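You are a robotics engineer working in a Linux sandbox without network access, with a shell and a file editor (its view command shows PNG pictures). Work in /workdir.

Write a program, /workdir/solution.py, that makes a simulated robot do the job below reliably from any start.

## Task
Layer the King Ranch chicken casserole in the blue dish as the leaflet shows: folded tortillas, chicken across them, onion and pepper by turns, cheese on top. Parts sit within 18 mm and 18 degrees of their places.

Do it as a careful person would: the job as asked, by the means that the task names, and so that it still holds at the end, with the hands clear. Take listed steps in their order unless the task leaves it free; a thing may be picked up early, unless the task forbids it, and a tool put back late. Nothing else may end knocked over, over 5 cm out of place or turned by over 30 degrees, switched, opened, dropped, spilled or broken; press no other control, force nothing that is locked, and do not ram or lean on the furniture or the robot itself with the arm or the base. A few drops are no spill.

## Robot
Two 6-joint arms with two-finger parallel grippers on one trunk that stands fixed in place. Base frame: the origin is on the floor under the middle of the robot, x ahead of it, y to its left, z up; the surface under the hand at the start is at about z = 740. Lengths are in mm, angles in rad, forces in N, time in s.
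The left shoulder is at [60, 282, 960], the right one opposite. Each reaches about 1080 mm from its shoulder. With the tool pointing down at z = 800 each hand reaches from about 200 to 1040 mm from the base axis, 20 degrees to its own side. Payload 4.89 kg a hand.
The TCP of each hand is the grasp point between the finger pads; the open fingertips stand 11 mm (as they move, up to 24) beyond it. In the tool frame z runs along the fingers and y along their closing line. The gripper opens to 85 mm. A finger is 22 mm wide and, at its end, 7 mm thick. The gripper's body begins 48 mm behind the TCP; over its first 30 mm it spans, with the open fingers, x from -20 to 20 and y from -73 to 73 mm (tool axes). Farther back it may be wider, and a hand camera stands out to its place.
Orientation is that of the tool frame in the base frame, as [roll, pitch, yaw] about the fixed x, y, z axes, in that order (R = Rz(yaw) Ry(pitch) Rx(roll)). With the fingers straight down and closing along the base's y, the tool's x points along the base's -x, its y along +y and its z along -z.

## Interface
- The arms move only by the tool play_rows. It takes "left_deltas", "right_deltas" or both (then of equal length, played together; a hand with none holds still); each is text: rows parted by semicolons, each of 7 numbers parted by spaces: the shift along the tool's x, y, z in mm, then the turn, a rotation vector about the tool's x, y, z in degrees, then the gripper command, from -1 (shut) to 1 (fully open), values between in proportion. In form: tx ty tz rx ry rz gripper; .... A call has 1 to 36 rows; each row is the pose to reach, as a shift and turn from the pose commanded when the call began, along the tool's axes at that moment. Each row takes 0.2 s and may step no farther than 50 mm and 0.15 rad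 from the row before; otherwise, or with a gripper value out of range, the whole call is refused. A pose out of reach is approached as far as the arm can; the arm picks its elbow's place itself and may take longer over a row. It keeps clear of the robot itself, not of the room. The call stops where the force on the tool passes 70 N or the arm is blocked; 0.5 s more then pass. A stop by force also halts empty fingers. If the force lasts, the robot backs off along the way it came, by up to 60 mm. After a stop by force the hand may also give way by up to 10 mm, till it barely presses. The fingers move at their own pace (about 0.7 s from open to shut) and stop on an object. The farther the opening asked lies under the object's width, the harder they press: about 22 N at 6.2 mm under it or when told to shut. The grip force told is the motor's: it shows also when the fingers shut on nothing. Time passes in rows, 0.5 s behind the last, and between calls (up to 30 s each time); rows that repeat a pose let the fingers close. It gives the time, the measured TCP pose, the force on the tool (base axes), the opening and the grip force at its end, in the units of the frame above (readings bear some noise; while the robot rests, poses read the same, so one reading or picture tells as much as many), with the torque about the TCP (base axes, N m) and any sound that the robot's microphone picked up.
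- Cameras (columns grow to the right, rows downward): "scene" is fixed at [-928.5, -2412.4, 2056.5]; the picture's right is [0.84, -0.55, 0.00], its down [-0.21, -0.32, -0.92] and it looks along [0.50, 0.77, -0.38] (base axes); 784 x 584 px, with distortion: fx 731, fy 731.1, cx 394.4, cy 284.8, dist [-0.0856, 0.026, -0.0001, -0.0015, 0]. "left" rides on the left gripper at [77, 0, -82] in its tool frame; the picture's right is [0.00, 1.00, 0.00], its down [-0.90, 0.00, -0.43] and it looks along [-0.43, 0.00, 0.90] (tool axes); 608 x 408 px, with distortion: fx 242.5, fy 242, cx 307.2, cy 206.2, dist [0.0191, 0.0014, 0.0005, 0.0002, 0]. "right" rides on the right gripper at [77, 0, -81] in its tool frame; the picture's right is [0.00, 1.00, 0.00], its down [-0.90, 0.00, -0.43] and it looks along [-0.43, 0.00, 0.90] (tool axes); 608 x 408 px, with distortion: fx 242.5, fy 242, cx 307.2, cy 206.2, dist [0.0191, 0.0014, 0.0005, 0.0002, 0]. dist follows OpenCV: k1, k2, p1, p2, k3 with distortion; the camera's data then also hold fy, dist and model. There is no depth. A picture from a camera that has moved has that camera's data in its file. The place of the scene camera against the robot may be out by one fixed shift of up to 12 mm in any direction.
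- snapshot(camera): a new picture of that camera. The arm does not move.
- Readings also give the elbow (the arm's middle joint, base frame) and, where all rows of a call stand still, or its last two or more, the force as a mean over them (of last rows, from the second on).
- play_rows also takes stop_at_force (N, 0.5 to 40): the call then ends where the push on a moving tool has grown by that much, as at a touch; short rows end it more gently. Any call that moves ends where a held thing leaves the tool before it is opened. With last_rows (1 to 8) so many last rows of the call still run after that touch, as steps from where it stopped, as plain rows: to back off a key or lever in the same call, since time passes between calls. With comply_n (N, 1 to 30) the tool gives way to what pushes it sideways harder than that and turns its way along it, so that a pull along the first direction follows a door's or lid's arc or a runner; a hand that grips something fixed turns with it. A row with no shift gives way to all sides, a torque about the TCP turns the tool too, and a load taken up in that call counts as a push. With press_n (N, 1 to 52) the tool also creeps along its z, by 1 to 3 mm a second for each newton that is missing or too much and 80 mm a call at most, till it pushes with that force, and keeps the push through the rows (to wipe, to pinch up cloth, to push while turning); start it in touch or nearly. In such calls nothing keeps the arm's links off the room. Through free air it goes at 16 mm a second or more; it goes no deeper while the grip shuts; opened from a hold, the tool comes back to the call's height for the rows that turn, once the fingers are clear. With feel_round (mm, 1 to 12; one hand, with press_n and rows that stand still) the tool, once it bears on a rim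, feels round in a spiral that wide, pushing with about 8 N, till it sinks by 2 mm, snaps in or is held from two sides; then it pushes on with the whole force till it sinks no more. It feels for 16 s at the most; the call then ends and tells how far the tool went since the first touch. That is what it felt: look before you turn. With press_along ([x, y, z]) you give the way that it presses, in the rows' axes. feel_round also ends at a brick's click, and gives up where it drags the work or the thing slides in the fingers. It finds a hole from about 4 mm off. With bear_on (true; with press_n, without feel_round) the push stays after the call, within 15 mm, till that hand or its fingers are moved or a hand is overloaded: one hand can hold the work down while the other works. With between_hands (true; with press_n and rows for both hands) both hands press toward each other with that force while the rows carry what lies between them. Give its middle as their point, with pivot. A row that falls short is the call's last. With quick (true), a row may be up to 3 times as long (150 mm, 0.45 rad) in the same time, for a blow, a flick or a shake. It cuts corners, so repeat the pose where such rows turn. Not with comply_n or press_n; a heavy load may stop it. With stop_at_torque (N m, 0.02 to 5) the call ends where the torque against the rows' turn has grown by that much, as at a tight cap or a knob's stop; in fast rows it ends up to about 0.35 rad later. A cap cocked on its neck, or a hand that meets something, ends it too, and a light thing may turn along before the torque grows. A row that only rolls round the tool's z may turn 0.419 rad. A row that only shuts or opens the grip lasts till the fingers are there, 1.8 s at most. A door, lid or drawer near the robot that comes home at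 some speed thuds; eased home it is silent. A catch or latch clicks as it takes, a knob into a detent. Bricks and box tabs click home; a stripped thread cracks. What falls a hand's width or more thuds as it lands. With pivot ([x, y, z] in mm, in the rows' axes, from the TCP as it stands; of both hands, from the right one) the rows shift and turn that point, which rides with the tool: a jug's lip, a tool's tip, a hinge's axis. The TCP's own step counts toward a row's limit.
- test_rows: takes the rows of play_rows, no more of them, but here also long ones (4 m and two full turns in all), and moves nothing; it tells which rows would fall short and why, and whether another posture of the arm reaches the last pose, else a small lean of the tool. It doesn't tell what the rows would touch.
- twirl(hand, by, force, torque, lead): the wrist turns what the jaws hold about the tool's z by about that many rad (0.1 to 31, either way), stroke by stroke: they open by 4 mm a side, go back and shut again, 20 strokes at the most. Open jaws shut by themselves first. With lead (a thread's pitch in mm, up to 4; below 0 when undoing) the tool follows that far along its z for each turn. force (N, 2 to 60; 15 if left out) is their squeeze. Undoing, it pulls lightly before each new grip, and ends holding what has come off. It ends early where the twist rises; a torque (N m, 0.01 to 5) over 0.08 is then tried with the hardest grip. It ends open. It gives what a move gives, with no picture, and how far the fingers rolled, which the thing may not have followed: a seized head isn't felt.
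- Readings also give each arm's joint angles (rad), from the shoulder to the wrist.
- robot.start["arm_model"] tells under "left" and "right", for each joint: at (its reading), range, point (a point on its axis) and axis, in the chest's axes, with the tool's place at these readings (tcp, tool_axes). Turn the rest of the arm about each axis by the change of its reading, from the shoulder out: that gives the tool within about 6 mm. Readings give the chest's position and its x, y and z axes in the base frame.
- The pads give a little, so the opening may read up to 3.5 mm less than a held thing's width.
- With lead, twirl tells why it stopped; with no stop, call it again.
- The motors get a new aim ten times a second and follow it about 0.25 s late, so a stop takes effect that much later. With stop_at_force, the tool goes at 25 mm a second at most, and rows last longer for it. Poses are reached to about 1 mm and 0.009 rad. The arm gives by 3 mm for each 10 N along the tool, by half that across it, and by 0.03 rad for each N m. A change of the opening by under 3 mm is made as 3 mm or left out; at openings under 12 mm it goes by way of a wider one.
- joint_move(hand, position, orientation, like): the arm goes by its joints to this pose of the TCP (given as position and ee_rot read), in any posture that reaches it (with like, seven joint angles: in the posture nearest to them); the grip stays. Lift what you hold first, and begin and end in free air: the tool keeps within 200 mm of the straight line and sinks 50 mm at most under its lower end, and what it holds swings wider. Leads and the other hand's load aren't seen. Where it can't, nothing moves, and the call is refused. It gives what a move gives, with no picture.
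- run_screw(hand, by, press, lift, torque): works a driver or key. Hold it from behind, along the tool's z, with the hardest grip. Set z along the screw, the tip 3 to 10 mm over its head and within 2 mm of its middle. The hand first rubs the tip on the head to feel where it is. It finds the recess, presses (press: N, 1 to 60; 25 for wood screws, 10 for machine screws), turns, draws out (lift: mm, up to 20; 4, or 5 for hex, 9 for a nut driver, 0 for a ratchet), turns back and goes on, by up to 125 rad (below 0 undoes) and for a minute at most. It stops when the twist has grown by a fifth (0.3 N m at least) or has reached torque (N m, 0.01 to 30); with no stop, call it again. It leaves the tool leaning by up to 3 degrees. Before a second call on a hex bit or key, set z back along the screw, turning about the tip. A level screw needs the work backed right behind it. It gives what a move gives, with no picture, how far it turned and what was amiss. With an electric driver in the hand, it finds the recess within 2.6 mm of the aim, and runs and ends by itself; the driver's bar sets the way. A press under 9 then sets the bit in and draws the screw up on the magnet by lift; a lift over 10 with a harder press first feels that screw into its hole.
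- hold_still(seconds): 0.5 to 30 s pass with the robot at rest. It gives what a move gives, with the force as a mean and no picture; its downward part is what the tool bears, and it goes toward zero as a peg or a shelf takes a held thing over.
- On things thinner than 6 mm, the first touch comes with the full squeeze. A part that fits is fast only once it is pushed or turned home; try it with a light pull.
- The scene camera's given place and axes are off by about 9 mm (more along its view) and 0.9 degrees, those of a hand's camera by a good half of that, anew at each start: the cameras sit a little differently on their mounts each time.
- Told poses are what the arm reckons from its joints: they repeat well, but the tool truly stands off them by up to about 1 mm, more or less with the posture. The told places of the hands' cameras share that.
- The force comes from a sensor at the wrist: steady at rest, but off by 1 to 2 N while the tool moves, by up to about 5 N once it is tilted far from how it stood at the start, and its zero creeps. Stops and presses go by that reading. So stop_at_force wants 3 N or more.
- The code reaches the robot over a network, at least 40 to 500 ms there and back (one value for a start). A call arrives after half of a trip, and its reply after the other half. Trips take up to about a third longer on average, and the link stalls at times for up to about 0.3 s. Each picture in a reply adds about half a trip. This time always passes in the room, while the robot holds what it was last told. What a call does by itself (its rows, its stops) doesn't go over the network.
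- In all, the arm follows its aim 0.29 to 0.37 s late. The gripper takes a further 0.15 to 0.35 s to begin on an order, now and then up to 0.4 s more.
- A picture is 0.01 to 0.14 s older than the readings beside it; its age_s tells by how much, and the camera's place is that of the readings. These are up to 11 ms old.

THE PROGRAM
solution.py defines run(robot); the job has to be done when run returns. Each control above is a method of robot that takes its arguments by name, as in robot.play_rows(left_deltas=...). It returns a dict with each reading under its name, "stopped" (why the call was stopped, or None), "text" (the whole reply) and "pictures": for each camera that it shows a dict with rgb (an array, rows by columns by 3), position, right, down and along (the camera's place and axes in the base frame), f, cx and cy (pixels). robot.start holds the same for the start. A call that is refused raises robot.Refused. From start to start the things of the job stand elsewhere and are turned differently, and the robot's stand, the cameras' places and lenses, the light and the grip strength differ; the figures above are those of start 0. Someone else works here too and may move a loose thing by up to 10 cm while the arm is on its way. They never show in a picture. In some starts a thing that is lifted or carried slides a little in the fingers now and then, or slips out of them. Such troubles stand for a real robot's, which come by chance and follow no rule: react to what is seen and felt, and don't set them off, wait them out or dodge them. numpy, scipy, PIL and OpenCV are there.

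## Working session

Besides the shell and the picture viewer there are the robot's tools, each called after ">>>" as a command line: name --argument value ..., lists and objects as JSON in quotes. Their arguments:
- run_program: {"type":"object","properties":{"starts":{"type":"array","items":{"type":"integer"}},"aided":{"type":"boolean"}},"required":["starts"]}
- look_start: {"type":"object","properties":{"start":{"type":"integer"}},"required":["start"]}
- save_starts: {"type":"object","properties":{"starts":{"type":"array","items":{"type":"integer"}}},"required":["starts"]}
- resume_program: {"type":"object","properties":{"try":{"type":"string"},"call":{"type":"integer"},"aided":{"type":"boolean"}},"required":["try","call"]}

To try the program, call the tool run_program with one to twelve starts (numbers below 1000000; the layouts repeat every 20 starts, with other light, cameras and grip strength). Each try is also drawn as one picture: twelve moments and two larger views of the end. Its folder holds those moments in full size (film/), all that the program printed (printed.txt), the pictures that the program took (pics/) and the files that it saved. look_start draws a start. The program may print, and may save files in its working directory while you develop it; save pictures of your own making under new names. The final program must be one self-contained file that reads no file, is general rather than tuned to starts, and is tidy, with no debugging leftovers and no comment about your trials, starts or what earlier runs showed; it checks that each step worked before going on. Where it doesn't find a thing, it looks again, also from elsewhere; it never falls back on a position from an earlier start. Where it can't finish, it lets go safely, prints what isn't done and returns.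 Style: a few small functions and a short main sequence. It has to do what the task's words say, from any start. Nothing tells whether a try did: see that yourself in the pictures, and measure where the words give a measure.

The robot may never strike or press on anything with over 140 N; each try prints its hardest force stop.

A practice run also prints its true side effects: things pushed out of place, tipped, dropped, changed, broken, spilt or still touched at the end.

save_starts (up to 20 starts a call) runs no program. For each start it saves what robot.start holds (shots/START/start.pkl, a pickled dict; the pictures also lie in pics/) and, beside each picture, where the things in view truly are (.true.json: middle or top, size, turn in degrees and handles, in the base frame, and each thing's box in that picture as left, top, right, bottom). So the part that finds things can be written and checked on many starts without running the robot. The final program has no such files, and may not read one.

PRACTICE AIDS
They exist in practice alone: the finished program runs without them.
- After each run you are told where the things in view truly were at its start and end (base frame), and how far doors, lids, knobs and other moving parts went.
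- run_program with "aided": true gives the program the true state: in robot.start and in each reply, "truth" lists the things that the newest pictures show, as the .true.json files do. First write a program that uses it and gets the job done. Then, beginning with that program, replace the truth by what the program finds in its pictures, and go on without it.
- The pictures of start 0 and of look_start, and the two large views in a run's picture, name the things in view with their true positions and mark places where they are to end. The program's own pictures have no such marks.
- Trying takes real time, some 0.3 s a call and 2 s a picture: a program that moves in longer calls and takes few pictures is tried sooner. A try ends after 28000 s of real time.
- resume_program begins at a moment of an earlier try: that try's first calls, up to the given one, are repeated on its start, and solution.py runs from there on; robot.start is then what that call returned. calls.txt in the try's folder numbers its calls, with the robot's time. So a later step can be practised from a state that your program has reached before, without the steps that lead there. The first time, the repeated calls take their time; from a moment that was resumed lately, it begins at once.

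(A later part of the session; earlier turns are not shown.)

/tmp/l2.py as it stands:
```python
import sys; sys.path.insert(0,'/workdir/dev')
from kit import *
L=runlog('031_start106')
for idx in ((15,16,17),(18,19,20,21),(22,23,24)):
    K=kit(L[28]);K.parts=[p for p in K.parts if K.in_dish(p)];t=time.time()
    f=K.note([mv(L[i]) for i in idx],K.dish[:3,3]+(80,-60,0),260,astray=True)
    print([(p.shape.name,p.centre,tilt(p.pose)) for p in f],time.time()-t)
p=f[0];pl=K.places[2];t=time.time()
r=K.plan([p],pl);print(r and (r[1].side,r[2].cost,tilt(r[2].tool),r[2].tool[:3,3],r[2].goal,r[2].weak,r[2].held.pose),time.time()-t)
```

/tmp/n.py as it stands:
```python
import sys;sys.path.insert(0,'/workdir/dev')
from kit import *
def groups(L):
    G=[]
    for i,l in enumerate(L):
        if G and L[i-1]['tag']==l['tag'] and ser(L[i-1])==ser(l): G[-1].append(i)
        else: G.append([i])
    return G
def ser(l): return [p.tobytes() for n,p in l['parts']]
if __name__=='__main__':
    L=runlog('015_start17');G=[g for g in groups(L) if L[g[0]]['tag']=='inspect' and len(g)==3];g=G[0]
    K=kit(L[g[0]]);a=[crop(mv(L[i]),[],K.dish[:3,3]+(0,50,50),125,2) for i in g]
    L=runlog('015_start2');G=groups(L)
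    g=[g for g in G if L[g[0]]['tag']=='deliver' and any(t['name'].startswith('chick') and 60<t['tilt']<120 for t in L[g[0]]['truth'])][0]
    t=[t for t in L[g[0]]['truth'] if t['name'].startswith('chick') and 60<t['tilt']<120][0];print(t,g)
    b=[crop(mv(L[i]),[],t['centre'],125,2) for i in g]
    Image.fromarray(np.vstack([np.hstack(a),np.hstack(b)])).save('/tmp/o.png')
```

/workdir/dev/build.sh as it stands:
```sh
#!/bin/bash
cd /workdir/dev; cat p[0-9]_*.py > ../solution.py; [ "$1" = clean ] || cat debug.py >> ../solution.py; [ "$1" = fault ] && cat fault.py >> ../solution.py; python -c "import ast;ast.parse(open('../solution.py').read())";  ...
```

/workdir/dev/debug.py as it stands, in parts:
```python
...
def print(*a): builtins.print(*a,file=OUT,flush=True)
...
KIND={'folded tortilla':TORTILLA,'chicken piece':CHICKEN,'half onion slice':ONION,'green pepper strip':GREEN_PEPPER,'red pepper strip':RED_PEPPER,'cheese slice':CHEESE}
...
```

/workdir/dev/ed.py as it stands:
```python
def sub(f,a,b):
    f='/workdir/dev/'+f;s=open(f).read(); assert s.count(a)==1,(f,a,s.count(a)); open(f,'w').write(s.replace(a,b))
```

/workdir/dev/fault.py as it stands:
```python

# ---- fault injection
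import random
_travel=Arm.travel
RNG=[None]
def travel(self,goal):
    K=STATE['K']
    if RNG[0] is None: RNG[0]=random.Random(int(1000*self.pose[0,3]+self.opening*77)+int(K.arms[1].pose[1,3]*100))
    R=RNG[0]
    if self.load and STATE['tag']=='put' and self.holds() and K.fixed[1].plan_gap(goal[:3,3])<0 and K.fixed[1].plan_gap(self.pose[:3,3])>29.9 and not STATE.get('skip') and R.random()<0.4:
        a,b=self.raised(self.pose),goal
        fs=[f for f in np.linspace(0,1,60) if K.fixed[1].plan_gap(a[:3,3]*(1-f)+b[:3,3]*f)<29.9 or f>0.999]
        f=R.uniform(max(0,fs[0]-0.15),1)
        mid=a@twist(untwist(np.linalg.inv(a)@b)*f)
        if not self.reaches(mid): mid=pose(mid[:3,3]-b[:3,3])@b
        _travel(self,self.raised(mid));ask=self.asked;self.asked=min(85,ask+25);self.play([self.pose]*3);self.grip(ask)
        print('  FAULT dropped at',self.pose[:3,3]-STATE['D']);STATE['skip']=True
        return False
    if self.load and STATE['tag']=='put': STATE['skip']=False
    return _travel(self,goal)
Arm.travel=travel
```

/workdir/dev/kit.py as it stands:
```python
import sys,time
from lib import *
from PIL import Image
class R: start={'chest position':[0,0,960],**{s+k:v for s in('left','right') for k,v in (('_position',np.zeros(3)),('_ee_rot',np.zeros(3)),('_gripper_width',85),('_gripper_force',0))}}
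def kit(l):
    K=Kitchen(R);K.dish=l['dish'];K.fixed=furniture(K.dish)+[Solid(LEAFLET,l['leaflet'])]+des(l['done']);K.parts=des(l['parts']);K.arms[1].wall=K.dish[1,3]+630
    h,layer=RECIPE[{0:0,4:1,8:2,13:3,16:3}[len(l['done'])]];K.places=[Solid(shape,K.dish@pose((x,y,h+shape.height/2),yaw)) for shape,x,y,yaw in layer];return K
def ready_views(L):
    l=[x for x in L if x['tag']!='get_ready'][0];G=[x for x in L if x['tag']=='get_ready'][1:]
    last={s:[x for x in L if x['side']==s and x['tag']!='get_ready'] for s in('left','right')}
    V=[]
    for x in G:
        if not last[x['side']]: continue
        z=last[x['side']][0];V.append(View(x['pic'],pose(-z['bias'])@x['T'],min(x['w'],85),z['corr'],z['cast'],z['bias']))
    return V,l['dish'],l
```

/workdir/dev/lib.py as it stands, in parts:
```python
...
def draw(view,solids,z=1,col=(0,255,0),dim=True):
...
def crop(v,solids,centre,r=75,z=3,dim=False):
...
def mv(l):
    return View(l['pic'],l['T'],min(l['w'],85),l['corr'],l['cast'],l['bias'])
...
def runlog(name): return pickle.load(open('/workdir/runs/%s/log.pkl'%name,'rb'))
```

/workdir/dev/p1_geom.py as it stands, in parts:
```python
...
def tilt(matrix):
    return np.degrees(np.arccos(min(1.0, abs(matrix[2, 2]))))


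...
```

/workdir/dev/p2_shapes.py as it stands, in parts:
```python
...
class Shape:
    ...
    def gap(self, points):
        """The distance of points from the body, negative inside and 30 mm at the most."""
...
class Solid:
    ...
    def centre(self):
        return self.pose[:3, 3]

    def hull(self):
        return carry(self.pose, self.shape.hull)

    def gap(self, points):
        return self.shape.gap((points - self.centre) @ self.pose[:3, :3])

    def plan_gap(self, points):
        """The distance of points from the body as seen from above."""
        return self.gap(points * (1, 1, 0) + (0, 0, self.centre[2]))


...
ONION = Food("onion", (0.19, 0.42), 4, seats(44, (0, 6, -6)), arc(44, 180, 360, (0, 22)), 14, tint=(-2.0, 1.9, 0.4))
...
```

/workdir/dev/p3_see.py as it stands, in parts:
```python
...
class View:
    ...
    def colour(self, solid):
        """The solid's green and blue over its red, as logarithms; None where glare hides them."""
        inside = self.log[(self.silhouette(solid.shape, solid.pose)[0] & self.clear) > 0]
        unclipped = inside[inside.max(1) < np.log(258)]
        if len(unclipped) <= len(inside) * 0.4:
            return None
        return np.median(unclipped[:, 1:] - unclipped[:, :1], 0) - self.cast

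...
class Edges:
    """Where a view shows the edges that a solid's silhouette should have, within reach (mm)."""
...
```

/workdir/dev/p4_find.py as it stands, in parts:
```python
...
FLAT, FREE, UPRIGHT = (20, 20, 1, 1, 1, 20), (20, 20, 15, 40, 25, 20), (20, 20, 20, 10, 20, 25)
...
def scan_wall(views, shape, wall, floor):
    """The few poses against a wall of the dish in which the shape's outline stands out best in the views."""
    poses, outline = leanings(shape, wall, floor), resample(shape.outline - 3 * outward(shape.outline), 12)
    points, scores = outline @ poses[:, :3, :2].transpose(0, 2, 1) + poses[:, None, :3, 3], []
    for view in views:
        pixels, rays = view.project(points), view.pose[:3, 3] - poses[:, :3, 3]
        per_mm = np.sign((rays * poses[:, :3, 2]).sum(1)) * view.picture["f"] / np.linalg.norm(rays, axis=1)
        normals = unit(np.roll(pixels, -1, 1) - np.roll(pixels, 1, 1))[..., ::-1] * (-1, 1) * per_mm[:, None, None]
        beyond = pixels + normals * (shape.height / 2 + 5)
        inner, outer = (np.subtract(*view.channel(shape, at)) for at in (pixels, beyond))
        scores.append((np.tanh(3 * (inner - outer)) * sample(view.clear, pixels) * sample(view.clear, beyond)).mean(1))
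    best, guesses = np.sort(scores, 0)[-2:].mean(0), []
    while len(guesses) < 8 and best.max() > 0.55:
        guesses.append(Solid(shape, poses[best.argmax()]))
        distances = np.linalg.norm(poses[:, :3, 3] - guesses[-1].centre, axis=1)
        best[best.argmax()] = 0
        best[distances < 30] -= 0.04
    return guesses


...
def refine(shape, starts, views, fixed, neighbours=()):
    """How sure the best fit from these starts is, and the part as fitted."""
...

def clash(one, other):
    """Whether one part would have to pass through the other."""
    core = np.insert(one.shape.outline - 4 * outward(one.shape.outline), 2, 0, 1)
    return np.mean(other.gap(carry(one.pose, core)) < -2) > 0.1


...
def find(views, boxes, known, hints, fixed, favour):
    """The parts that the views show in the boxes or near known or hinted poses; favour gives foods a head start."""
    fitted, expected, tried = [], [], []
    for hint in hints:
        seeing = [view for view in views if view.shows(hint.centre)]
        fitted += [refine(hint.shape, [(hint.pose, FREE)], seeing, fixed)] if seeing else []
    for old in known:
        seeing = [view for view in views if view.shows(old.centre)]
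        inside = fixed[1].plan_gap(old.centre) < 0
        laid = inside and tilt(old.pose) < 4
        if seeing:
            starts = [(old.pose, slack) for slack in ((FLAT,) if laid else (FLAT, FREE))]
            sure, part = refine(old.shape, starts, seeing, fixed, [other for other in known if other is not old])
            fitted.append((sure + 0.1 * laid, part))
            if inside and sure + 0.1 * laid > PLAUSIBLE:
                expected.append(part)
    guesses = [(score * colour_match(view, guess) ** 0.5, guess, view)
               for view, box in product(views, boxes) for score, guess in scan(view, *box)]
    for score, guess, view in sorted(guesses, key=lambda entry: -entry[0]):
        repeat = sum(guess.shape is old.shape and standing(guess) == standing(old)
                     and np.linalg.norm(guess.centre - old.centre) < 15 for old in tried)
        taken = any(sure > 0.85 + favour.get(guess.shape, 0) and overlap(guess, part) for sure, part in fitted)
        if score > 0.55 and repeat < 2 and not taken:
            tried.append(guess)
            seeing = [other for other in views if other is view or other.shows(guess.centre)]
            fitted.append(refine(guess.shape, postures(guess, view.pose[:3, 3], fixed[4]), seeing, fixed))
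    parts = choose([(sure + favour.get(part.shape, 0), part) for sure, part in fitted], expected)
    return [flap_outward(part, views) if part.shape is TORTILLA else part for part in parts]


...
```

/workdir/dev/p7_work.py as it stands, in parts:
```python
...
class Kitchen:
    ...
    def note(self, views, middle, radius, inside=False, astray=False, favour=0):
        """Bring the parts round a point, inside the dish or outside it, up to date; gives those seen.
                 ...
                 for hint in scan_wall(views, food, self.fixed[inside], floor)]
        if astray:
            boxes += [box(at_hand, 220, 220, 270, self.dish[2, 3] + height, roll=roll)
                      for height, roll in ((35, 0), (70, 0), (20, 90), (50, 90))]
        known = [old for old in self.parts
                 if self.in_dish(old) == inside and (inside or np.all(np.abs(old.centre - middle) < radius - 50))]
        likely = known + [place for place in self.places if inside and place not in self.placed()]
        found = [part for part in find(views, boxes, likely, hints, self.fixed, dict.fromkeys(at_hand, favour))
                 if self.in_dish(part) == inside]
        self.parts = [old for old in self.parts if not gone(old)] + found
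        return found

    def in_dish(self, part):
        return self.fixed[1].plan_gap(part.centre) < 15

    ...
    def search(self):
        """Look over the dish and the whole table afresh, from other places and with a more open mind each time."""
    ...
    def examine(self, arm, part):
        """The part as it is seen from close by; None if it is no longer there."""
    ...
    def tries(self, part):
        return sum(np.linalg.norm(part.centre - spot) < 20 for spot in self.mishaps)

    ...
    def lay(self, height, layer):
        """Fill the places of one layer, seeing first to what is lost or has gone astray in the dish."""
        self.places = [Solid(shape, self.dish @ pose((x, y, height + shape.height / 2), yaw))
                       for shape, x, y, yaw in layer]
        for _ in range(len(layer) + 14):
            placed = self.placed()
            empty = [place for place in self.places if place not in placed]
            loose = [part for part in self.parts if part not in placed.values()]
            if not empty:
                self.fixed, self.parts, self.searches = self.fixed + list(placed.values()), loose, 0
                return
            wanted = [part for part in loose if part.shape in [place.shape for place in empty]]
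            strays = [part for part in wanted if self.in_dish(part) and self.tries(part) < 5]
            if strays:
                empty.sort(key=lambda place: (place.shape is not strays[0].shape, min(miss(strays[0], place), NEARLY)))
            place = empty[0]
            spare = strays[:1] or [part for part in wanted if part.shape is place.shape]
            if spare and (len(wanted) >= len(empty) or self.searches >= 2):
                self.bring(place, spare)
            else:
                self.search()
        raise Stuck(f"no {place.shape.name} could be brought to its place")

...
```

>>> run_program --starts '[7,12]' --aided true

```text
start 7: the program ran to its end; ended at 1732 s after 707 calls; force stops 0; side effects: none; picture: runs/034_start7/film.png
truly, at the start (base frame, mm): folded tortilla middle [494.0, 192.0, 757.0], turned 104.0 degrees; folded tortilla middle [615.0, 275.0, 761.0], turned -90.0 degrees; folded tortilla middle [785.0, 195.0, 761.0], turned -90.0 degrees; folded tortilla middle [785.0, 275.0, 761.0], turned -90.0 degrees; chicken piece middle [580.0, -286.0, 763.0], turned -90.0 degrees; chicken piece middle [660.0, -286.0, 763.0], turned -90.0 degrees; chicken piece middle [729.0, -270.0, 763.0], turned 91.0 degrees; chicken piece middle [854.0, -303.0, 763.0], turned 149.0 degrees; half onion slice middle [589.0, -456.0, 755.0], turned -67.0 degrees; half onion slice middle [700.0, -398.0, 761.0], turned -90.0 degrees; half onion slice middle [834.0, -395.0, 761.0], turned 83.0 degrees; green pepper strip middle [562.0, 342.0, 761.0], turned -68.0 degrees; red pepper strip middle [689.0, 356.0, 761.0], turned 125.0 degrees; cheese slice middle [813.0, 71.0, 759.0], turned -123.0 degrees; cheese slice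 middle [785.0, -24.0, 759.0], turned -159.0 degrees; cheese slice middle [836.0, -184.0, 759.0], turned 131.0 degrees
truly, at the end (base frame, mm): folded tortilla middle [629.0, -121.0, 769.0], turned -91.0 degrees; folded tortilla middle [630.0, 66.0, 769.0], turned -90.0 degrees; folded tortilla middle [631.0, -62.0, 769.0], turned -90.0 degrees; folded tortilla middle [629.0, 3.0, 769.0], turned -90.0 degrees; chicken piece middle [665.0, -91.0, 785.0], turned -91.0 degrees; chicken piece middle [598.0, 32.0, 785.0], turned -90.0 degrees; chicken piece middle [664.0, 32.0, 785.0], turned 89.0 degrees; chicken piece middle [597.0, -92.0, 785.0], turned 90.0 degrees; half onion slice middle [630.0, -31.0, 801.0], turned -90.0 degrees; half onion slice middle [630.0, 66.0, 801.0], turned -89.0 degrees; half onion slice middle [631.0, -126.0, 801.0], turned -90.0 degrees; green pepper strip middle [629.0, 19.0, 801.0], turned -90.0 degrees; red pepper strip middle [629.0, -80.0, 801.0], turned -91.0 degrees; cheese slice middle [631.0, 57.0, 813.0], turned -90.0 degrees; cheese slice middle [631.0, -31.0, 813.0], turned -90.0 degrees; cheese slice middle [630.0, -118.0, 813.0], turned 90.0 degrees

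start 12: the program ran to its end; ended at 1999 s after 680 calls; force stops 0; side effects: none; picture: runs/034_start12/film.png
truly, at the start (base frame, mm): folded tortilla middle [615.0, 195.0, 761.0], turned -90.0 degrees; folded tortilla middle [615.0, 275.0, 761.0], turned -90.0 degrees; folded tortilla middle [785.0, 195.0, 761.0], turned -90.0 degrees; folded tortilla middle [865.0, 341.0, 761.0], turned 15.0 degrees; chicken piece middle [541.0, -292.0, 763.0], turned -150.0 degrees; chicken piece middle [660.0, -286.0, 763.0], turned -90.0 degrees; chicken piece middle [740.0, -286.0, 763.0], turned -90.0 degrees; chicken piece middle [842.0, -287.0, 763.0], turned -46.0 degrees; half onion slice middle [565.0, -433.0, 761.0], turned 156.0 degrees; half onion slice middle [739.0, -454.0, 757.0], turned -11.0 degrees; half onion slice middle [834.0, -449.0, 759.0], turned 47.0 degrees; green pepper strip middle [590.0, 374.0, 761.0], turned -67.0 degrees; red pepper strip middle [727.0, 392.0, 757.0], turned -117.0 degrees; cheese slice middle [835.0, 78.0, 759.0], turned -90.0 degrees; cheese slice middle [843.0, -5.0, 759.0], turned -10.0 degrees; cheese slice middle [859.0, -95.0, 759.0], turned -8.0 degrees
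truly, at the end (base frame, mm): folded tortilla middle [631.0, -63.0, 769.0], turned -90.0 degrees; folded tortilla middle [630.0, -123.0, 769.0], turned -90.0 degrees; folded tortilla middle [630.0, 67.0, 769.0], turned -88.0 degrees; folded tortilla middle [631.0, 2.0, 769.0], turned -90.0 degrees; chicken piece middle [666.0, 31.0, 785.0], turned -90.0 degrees; chicken piece middle [658.0, -85.0, 785.0], turned -102.0 degrees; chicken piece middle [597.0, 32.0, 785.0], turned -90.0 degrees; chicken piece middle [598.0, -92.0, 785.0], turned -90.0 degrees; half onion slice middle [630.0, -126.0, 801.0], turned -90.0 degrees; half onion slice middle [669.0, -154.0, 797.0], turned -90.0 degrees; half onion slice middle [632.0, 66.0, 801.0], turned -89.0 degrees; green pepper strip middle [630.0, 18.0, 801.0], turned -90.0 degrees; red pepper strip middle [630.0, -77.0, 801.0], turned -89.0 degrees; cheese slice middle [835.0, 78.0, 759.0], turned -90.0 degrees; cheese slice middle [843.0, -5.0, 759.0], turned -10.0 degrees; cheese slice middle [859.0, -95.0, 759.0], turned -8.0 degrees
```

```bash
cd /workdir; cat > /tmp/w1.sh <<'EOF'
for d in "$@"; do echo == $d; grep -E "ASTRAY.*(tilt [1-9][0-9]|t[1-9][0-9] )|examine.*tilt [1-9][0-9]|SLID|STOP|False|GONE|SEARCH|REGRASP|> None|RESULT|Trace|Error|DRAG|FAULT|Not fin|END" /workdir/runs/$d/log.txt | python3 -c "
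import sys,re
for l in sys.stdin:
    l=l.rstrip()
    if 'ASTRAY' in l:
        ps=[p for p in re.findall(r\"'([^']*)'\",l) if re.search(r'tilt [1-9]\d|t[1-9]\d ',p)]
        l='  AS '+l.split()[1]+' '+' | '.join(ps)
    l=re.sub(r'(\d)\.\d*(?=[ \]])',lambda m:m.group(0) if m.group(1)=='0' and len(m.group(0))==4 else m.group(1),l);l=re.sub(r' +',' ',l)
    print(l[:170])
" | uniq; done
EOF
bash /tmp/w1.sh 034_start7 034_start12
```

```text
== 034_start7
 FAULT dropped tortilla d 0 [ 61 139 870 ]
 AS None tortilla@[-136 221 756] y-166 t10 0.98 err [-0 -1 -0] tilt 9 | tortilla@[ 69 195 762] y-18 t10 0.73 err [-1 -5 1] tilt 0
 inhand err [0 0 5] yaw 0 tilt 20 20 SLID
 STOP 74 put stopped in row 14 (left hand): the force on the tool changed by as muc [628.9, 56.8, 796] [-0.6, 0.0, 0] 47 8.7
 FAULT dropped tortilla d 20 [ 99 164 869]
 AS None tortilla@[118 165 778] y173 t3 0.85 err [-0 -1 3] tilt 180
#126 t=321 examine tortilla@[119 166 777] y173 t7 0.77 err [0 0 2] tilt 180
 STOP 133 pick stopped in row 3 (left hand): the held thing left the tool; the comman [763.4, 137.8, 817] [0.4, 0.5, 0] 40 0.1
 AS None tortilla@[119 164 777] y168 t5 0.82 err [ 0 -0 2] tilt 180
#144 t=356 examine tortilla@[119 164 777] y168 t6 0.80 err [ 0 -0 2] tilt 180
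 FAULT dropped tortilla d -11 [ 83 117 869]
 AS True tortilla@[ 71 130 839] y-72 t8 0.81 err [-2 -0 6] tilt 180
 AS True tortilla@[ 71 131 838] y-72 t4 0.81 err [-2 0 5] tilt 180
 SEARCH [4, 4, 3, 1, 1, 3]
#206 t=513 examine tortilla@[ 74 130 838] y-69 t4 0.80 err [-0 -1 5] tilt 180
 STOP 212 pick stopped in row 3 (left hand): the held thing left the tool; the comman [704.4, 102.6, 878] [-0.1, 0.0, -0] 44 0.0
 AS True tortilla@[ 69 129 838] y-71 t8 0.80 err [-1 -0 5] tilt 180
#231 t=583 examine tortilla@[ 71 128 836] y-68 t1 0.68 err [-0 -2 3] tilt 180
 inhand err [0 0 4] yaw 0 tilt 179 0 SLID
 STOP 240 put stopped in row 14 (left hand): the force on the tool changed by as muc [789.5, 280.6, 780] [0.1, 0.0, 0] 47 9.4
#256 t=652 examine tortilla@[158 309 763] y180 t0 0.86 err [-0 -0 2] tilt 180
 STOP 279 drag stopped in row 15 (left hand): the force on the tool changed by as muc [701.0, 172.6, 790] [0.9, 0.6, 1] 0 25.7
 DRAG True tortilla@[ 93 213 760] y-20 t4 cpu 4
 pick False last 0.20 7.8
 FAULT dropped chicken d 15 [108 -66 868]
 AS None chicken@[153 -43 762] y94 t0 0.90 err [ 3 -0 -7] tilt 172
 AS None chicken@[155 -44 763 ] y89 t0 0.80 err [ 6 -1 -7 ] tilt 172
 FAULT dropped chicken d 6 [ 6 -148 869]
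 AS None chicken@[ 7 -151 832] y90 t11 0.90 err [ 0 -0 -1] tilt 7 | chicken@[149 -42 776] y96 t28 0.84 err [0 0 6] tilt 172
 AS None chicken@[ 7 -150 832] y90 t11 0.96 err [ 0 0 -1] tilt 7 | chicken@[145 -46 780] y108 t30 0.79 err [-3 -3 10] tilt 172
#438 t=1088 examine chicken@[151 -43 763] y96 t0 0.83 err [ 2 -0 -6] tilt 172
 inhand err [ 0 -0 -7] yaw 1 tilt 170 0 SLID
 FAULT dropped red pepper d 3 [ 23 145 872]
 AS None red pepper@[ 34 150 819] y-71 t89 0.84 err [ 1 -0 -4] tilt 90
 AS None red pepper@[ 34 149 820] y-71 t89 0.92 err [ 1 -1 -3] tilt 90 | red pepper@[ 44 148 807] y-17 t76 0.79 err [ 10 -2 -16] tilt 90 | onion@[ 154 -113 851] y-77 t29 
#549 t=1364 examine red pepper@[ 34 150 820] y-71 t89 0.86 err [ 0 -0 -3] tilt 90
 pick False last 0.89 5.9
#557 t=1391 examine red pepper@[ 33 150 820] y-71 t89 0.86 err [ 0 -1 -3] tilt 90
 AS None onion@[128 -99 870] y-80 t32 0.79 err [128 -3 69] tilt 0
#603 t=1531 examine onion@[ -40 -425 752] y20 t22 1 err [ 0 0 -2] tilt 22
 STOP 649 pick stopped in row 3 (right hand): the held thing left the tool; the comma [787.1, -24.2, 802] [0.0, 0.1, -0] 47 0.0
RESULT worst 180 ['tortilla 2 0 180', 'chicken 0 0 180']
END t=1732 cpu=629
== 034_start12
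 FAULT dropped tortilla d -7 [ 82 77 875]
 AS None tortilla@[-22 198 830 ] y-0 t22 0.98 err [ -6 -26 69 ] tilt 0
 AS True tortilla@[ 14 48 778] y101 t10 0.86 err [ 1 1 -0] tilt 9
 inhand err [ 5 0 -0] yaw 0 tilt 3 0 SLID
 SLIDE seen [6 0 0]
 FAULT dropped chicken d 18 [ 111 -126 868]
 AS None chicken@[ 162 -104 768] y74 t2 0.87 err [0 0 0] tilt 167
 AS None chicken@[ 27 -251 772] y93 t18 0.91 err [-1 4 9] tilt 0 | chicken@[ 165 -106 768 ] y76 t5 0.77 err [ 3 -1 0 ] tilt 167
#260 t=691 examine chicken@[ 162 -103 768] y74 t2 0.85 err [0 0 0] tilt 167
 STOP 269 put stopped in row 13 (right hand): the force on the tool changed by as mu [597.7, -92.0, 808] [-0.4, -0.2, 1] 44 10.3
#281 t=744 examine onion@[ 108 -423 755] y78 t16 0.98 err [ 0 0 -1] tilt 16
 FAULT dropped onion d -7 [ 47 -142 876]
 AS None onion@[ 166 -109 845] y-93 t28 0.84 err [128 14 48] tilt 78
#309 t=840 examine onion@[ 203 -419 757] y139 t15 0.98 err [ 0 0 -1] tilt 15
 FAULT dropped onion d 15 [ -11 -153 875]
 AS None onion@[ 163 -112 847 ] y-85 t28 0.86 err [125 11 50 ] tilt 78
#400 t=1096 examine red pepper@[ 97 422 753] y-24 t26 0.96 err [ 1 0 -3] tilt 22
 AS None onion@[ 164 -109 846] y-90 t28 0.84 err [126 14 49] tilt 79
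#435 t=1176 examine GONE onion@[ 163 -112 847 ] y-85 t28 None None
 AS None onion@[ 160 -111 849] y-82 t28 0.86 err [122 12 52] tilt 79
#455 t=1241 examine GONE onion@[ 164 -109 846] y-90 t28 None None
 AS None onion@[ 171 -111 841] y-93 t27 0.85 err [133 12 44] tilt 79
#475 t=1305 examine GONE onion@[ 160 -111 849] y-82 t28 None None
 AS None onion@[ 162 -111 848] y-84 t28 0.86 err [124 12 51] tilt 79
#495 t=1370 examine GONE onion@[ 171 -111 841] y-93 t27 None None
 AS None onion@[ 170 -110 843] y-94 t28 0.85 err [132 13 46] tilt 79
#515 t=1435 examine GONE onion@[ 162 -111 848] y-84 t28 None None
 AS None onion@[ 161 -110 849] y-84 t28 0.85 err [123 13 52] tilt 79
#535 t=1502 examine GONE onion@[ 170 -110 843] y-94 t28 None None
 AS None onion@[ 161 -109 849] y-87 t29 0.86 err [123 14 52] tilt 79
#555 t=1567 examine GONE onion@[ 161 -110 849] y-84 t28 None None
 AS None onion@[ 164 -113 846] y-84 t28 0.85 err [126 10 49] tilt 79
#575 t=1631 examine GONE onion@[ 161 -109 849] y-87 t29 None None
 AS None onion@[ 173 -113 840 ] y-92 t26 0.85 err [135 11 43 ] tilt 79
#595 t=1696 examine GONE onion@[ 164 -113 846] y-84 t28 None None
 AS None onion@[ 162 -109 847] y-90 t28 0.84 err [124 14 50] tilt 79
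#615 t=1762 examine GONE onion@[ 173 -113 840 ] y-92 t26 None None
 AS None onion@[ 172 -111 841] y-94 t28 0.85 err [134 12 44] tilt 79
#635 t=1826 examine GONE onion@[ 162 -109 847] y-90 t28 None None
 AS None onion@[ 164 -111 847] y-86 t28 0.85 err [126 12 50] tilt 79
#655 t=1891 examine GONE onion@[ 172 -111 841] y-94 t28 None None
 AS None onion@[ 160 -111 849 ] y-84 t29 0.85 err [122 12 52 ] tilt 79
#675 t=1956 examine GONE onion@[ 164 -111 847] y-86 t28 None None
Not finished: no onion could be brought to its place. Still to be laid: onion, green pepper, red pepper, cheese.
RESULT worst 235 ['chicken 1 0 180', 'onion 96 1 0', 'cheese 212 0 0', 'cheese 235 82 0', 'cheese 220 80 0']
END t=1999 cpu=1203
```

```bash
cd /workdir/dev; cat > /tmp/e3.py <<'EOF'
import sys; sys.path.insert(0,'/workdir/dev')
from ed import sub
sub('p7_work.py','''                 if self.in_dish(part) == inside]
        self.parts =''','''                 if self.in_dish(part) == inside]
        found = [part for part in found if supported(part, self.fixed, self.parts + found)]
        self.parts =''')
sub('p4_find.py','''def clash(one, other):''','''def supported(part, fixed, parts):
    """Whether there is anything for the part to rest on."""
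    return gap(part.hull(), fixed + [other for other in parts if other.centre[2] < part.centre[2] - 5]).min() < 15


def clash(one, other):''')
EOF
python /tmp/e3.py; cat > /tmp/l3.py <<'EOF'
import sys; sys.path.insert(0,'/workdir/dev')
from kit import *
L=runlog('034_start12');I=[i for i,l in enumerate(L) if l['n'] and 436<=l['n']<=456]
print([(i,L[i]['n'],L[i]['tag']) for i in I])
ims=[draw(mv(L[i]),[],1,dim=False) for i in I if L[i]['tag']=='inspect'][:4]
Image.fromarray(np.vstack([np.hstack(ims[:2]),np.hstack(ims[2:4])])).save('/tmp/m.png')
EOF
python /tmp/l3.py
```

```text
[(163, 437, 'examine'), (164, 439, 'examine'), (165, 441, 'examine'), (166, 443, 'examine'), (167, 445, 'examine'), (168, 447, 'examine'), (169, 449, 'inspect'), (170, 451, 'inspect'), (171, 453, 'inspect'), (172, 455, 'inspect')]
```

View /tmp/m.png

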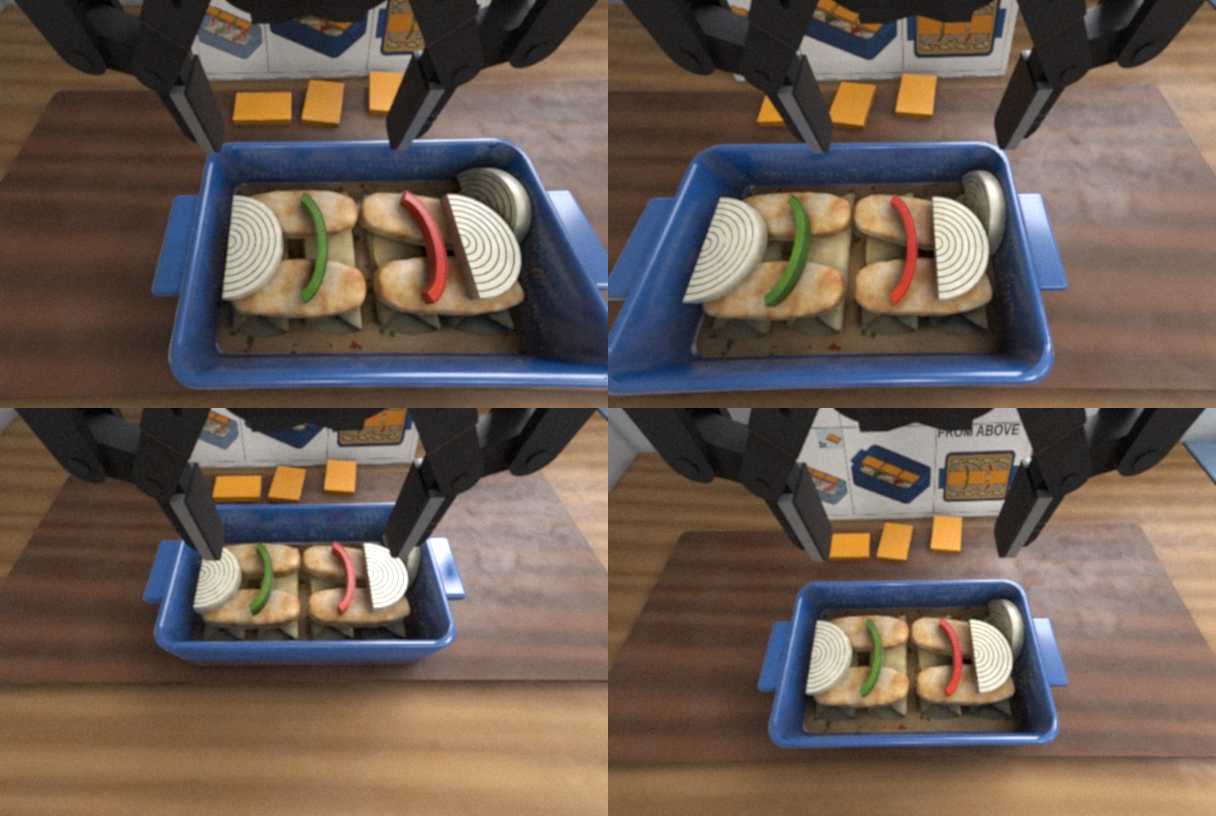

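```bash
cd /workdir/dev; ls ../runs | tr '\n' ' '; cat > /tmp/l4.py <<'EOF'
# astray notes (inside and outside) over logged inspections: list false finds
import sys;sys.path.insert(0,'/workdir/dev');sys.path.insert(0,'/tmp')
from kit import *
from n import groups
import glob,os
from multiprocessing import Pool
def one(name):
    out=[]
    try: L=runlog(name)
    except Exception: return out
    G=[g for g in groups(L) if len(g)>2 and L[g[0]]['tag']=='inspect' and L[g[0]].get('leaflet') is not None and L[g[0]]['truth']]
    for g in G[:4]:
        l=L[g[0]];K=kit(l);V=[mv(L[i]) for i in g];msg=[]
        T=[t for i in g for t in L[i]['truth'] if t['name'] in KIND]
        for inside in (True,False):
            for p in K.note(V,K.dish[:3,3],280,inside=inside,astray=True):
                if not any(KIND[t['name']] is p.shape and np.linalg.norm(p.centre-t['centre'])<14 for t in T): msg.append('EXTRA %s %s t%.0f'%(p.shape.name[:7],p.centre-K.dish[:3,3],tilt(p.pose)))
        for t in L[g[-1]]['truth']:
            if KIND.get(t['name']) in [p.shape for p in K.places] and K.fixed[1].plan_gap(np.array(t['centre']))<29 and not any(p.shape is KIND[t['name']] and np.linalg.norm(p.centre-t['centre'])<10 for p in K.parts):
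                msg.append('MISS %s %s t%d'%(t['name'][:7],np.array(t['centre'])-K.dish[:3,3],t['tilt']))
        out.append((name,l['n'],len(g),msg))
    return out
names=sorted(os.path.basename(p) for pat in sys.argv[1:] for p in glob.glob('/workdir/runs/'+pat))
with Pool(2) as P_: R=sum(P_.map(one,names,1),[])
print(len(R),'inspections',sum(bool(r[3]) for r in R),'bad')
for r in R:
    if r[3]: print(*r[:3],' | '.join(r[3])[:210])
EOF
timeout 570 python /tmp/l4.py '034*' '032*' '02[0-9]*' '01[5-9]*'
```

```text
002_start1 003_start0 004_start0 005_start0 006_start0 007_start0 008_start21 008_start23 009_start10 009_start11 009_start12 009_start13 009_start14 009_start16 009_start18 009_start2 009_start4 009_start5 009_start7 009_start9 010_start0 010_start2 010_start7 011_start1 011_start10 011_start11 011_start12 011_start13 011_start14 011_start16 011_start3 011_start4 011_start5 011_start8 011_start9 012_start13 012_start5 012_start6 012_start9 013_start13 013_start9 014_start15 014_start17 014_start18 014_start19 015_start15 015_start17 015_start2 015_start7 016_start13 016_start9 017_start24 017_start25 017_start26 017_start28 017_start29 017_start30 017_start31 017_start33 018_start20 018_start22 018_start27 018_start32 018_start35 018_start37 019_start22 019_start37 020_start27 020_start32 020_start35 020_start37 021_start53 022_start41 022_start43 022_start45 022_start49 022_start54 022_start56 023_start45 023_start65 024_start100 024_start102 024_start104 024_start106 024_start108 025_start104 025_start106 026_start104 027_start104 028_start104 029_start104 030_start104 031_start106 032_start104 032_start56 033_start106 034_start12 034_start7 
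```

```bash
cd /workdir/dev; time timeout 3000 python /tmp/l4.py '034*' '032*' '02[0-9]*' '01[89]*' > /tmp/l4.out 2>&1; cat /tmp/l4.out
```

```text
Still running in the background as job /tmp/bash_jobs.1000/af800a1b7809 (pid 11030).
```

```bash
cat /tmp/l4.out
```

```text
47 inspections 6 bad
019_start22 97 4 EXTRA tortill [ 65.2 184.2  67.8] t23
019_start22 149 4 EXTRA tortill [ 65.1 185.   65.6] t23
022_start41 302 4 EXTRA onion [125.7 -44.8  22.9] t53
022_start41 342 4 EXTRA onion [121.8 -40.5  21.7] t44
032_start56 113 4 EXTRA chicken [ 175.2 -239.7   26.3] t22
034_start12 297 4 MISS half on [  37.9 -124.1   43. ] t78
```

```bash
cd /workdir/dev; cat > /tmp/e4.py <<'EOF'
import sys; sys.path.insert(0,'/workdir/dev')
from ed import sub
sub('p7_work.py','''            if spare and (len(wanted) >= len(empty) or self.searches >= 2):''','''            if spare and (sum(self.tries(part) < 3 for part in wanted) >= len(empty) or self.searches >= 2):''')
sub('p7_work.py','range(len(layer) + 14)','range(len(layer) + 16)')
EOF
python /tmp/e4.py; cat > /tmp/l5.py <<'EOF'
import sys;sys.path.insert(0,'/workdir/dev');sys.path.insert(0,'/tmp')
from kit import *
import lib
from n import groups
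_c=lib.choose
def ch(f,e):
    for s,p in f: p.sure=s
    return _c(f,e)
lib.choose=ch
L=runlog('022_start41');g=[g for g in groups(L) if L[g[0]]['n']==302][0]
K=kit(L[g[0]]);V=[mv(L[i]) for i in g]
F=K.note(V,K.dish[:3,3],280,astray=True)
for p in F: print(p.shape.name,p.centre-K.dish[:3,3],'%.0f %.2f'%(tilt(p.pose),p.sure),[v.colour(p) for v in V],[round(Edges(v,p,3,K.fixed[:1]).share,2) for v in V])
p=[p for p in F if p.shape is ONION and tilt(p.pose)>30][0]
Image.fromarray(np.hstack([crop(v,[p],p.centre,60,3) for v in V])).save('/tmp/m.png')
EOF
python /tmp/l5.py
```

```text
cheese [185.3 121.    3.7] 0 1.02 [array([-0.2, -0.8]), array([-0.2, -0.7]), array([-0.2, -0.7]), array([-0.2, -0.8])] [np.float64(0.69), np.float64(0.1), np.float64(0.5), np.float64(1.0)]
cheese [173.9 -79.9   4.7] 0 1.02 [array([-0.1, -0.3]), array([-0.1, -0.5]), array([-0.1, -0.1]), array([-0.1, -0.4])] [np.float64(0.19), np.float64(0.62), np.float64(0.49), np.float64(1.0)]
cheese [172.9   7.2   3.6] 0 1.02 [array([-0.1, -0.4]), array([-0.2, -0.7]), array([-0.1, -0.2]), array([-0.2, -0.6])] [np.float64(0.61), np.float64(0.61), np.float64(0.46), np.float64(0.74)]
red pepper [175.7 345.7   3.8] 3 0.83 [array([-0.7, -0.6]), None, array([-0.7, -0.6]), array([-0.7, -0.6])] [np.float64(1.0), np.float64(0.0), np.float64(0.63), np.float64(1.0)]
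onion [125.7 -44.8  22.9] 53 0.77 [array([0.3, 0.9]), array([0.4, 1. ]), array([0.4, 1.1]), array([0.1, 0.4])] [np.float64(0.1), np.float64(0.29), np.float64(0.07), np.float64(0.5)]
```

View /tmp/m.png

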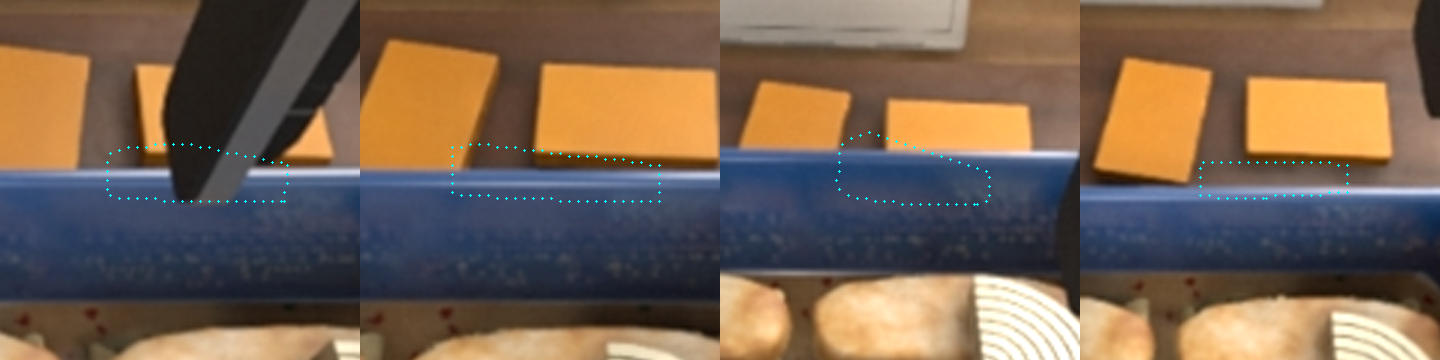

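```bash
cd /workdir/dev; cat > /tmp/e5.py <<'EOF'
import sys; sys.path.insert(0,'/workdir/dev')
from ed import sub
sub('p4_find.py','''        fitted += [refine(hint.shape, [(hint.pose, FREE)], seeing, fixed)] if seeing else []
''','''        if seeing:
            sure, part = refine(hint.shape, [(hint.pose, FREE)], seeing, fixed)
            fitted.append((sure - 0.07, part))
''')
sub('p4_find.py','best.max() > 0.55','best.max() > 0.62')
EOF
python /tmp/e5.py; python /tmp/l2.py | cut -c1-150 | head -4; python /tmp/l5.py 2>&1 | cut -c1-60; ./build.sh clean; awk 'length>120' ../solution.py
```

```text
[('cheese', array([695. , -80.3, 793.2]), np.float64(60.07013979007972))] 2.717545986175537
[('cheese', array([695. , -80.3, 794.5]), np.float64(59.88963402917274))] 6.015401840209961
[('cheese', array([695.2, -80.3, 793.6]), np.float64(62.03211865538161))] 1.727491855621338
('right', np.float64(10.063725917459909), np.float64(42.86765417988739), array([711.9, -78.5, 800.2]), array([[  0. ,  -1. ,   0. , 581. ],
cheese [185.3 121.    3.7] 0 1.02 [array([-0.2, -0.8]), arra
cheese [173.9 -79.9   4.7] 0 1.02 [array([-0.1, -0.3]), arra
cheese [172.9   7.2   3.6] 0 1.02 [array([-0.1, -0.4]), arra
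red pepper [175.7 345.7   3.8] 3 0.83 [array([-0.7, -0.6]), 
Traceback (most recent call last):
  File "/tmp/l5.py", line 14, in <module>
    p=[p for p in F if p.shape is ONION and tilt(p.pose)>30]
      ~~~~~~~~~~~~~~~~~~~~~~~~~~~~~~~~~~~~~~~~~~~~~~~~~~~~~~
IndexError: list index out of range
1243 ../solution.py
```

```bash
cd /workdir/dev; ./build.sh
```

```text
1346 ../solution.py
```

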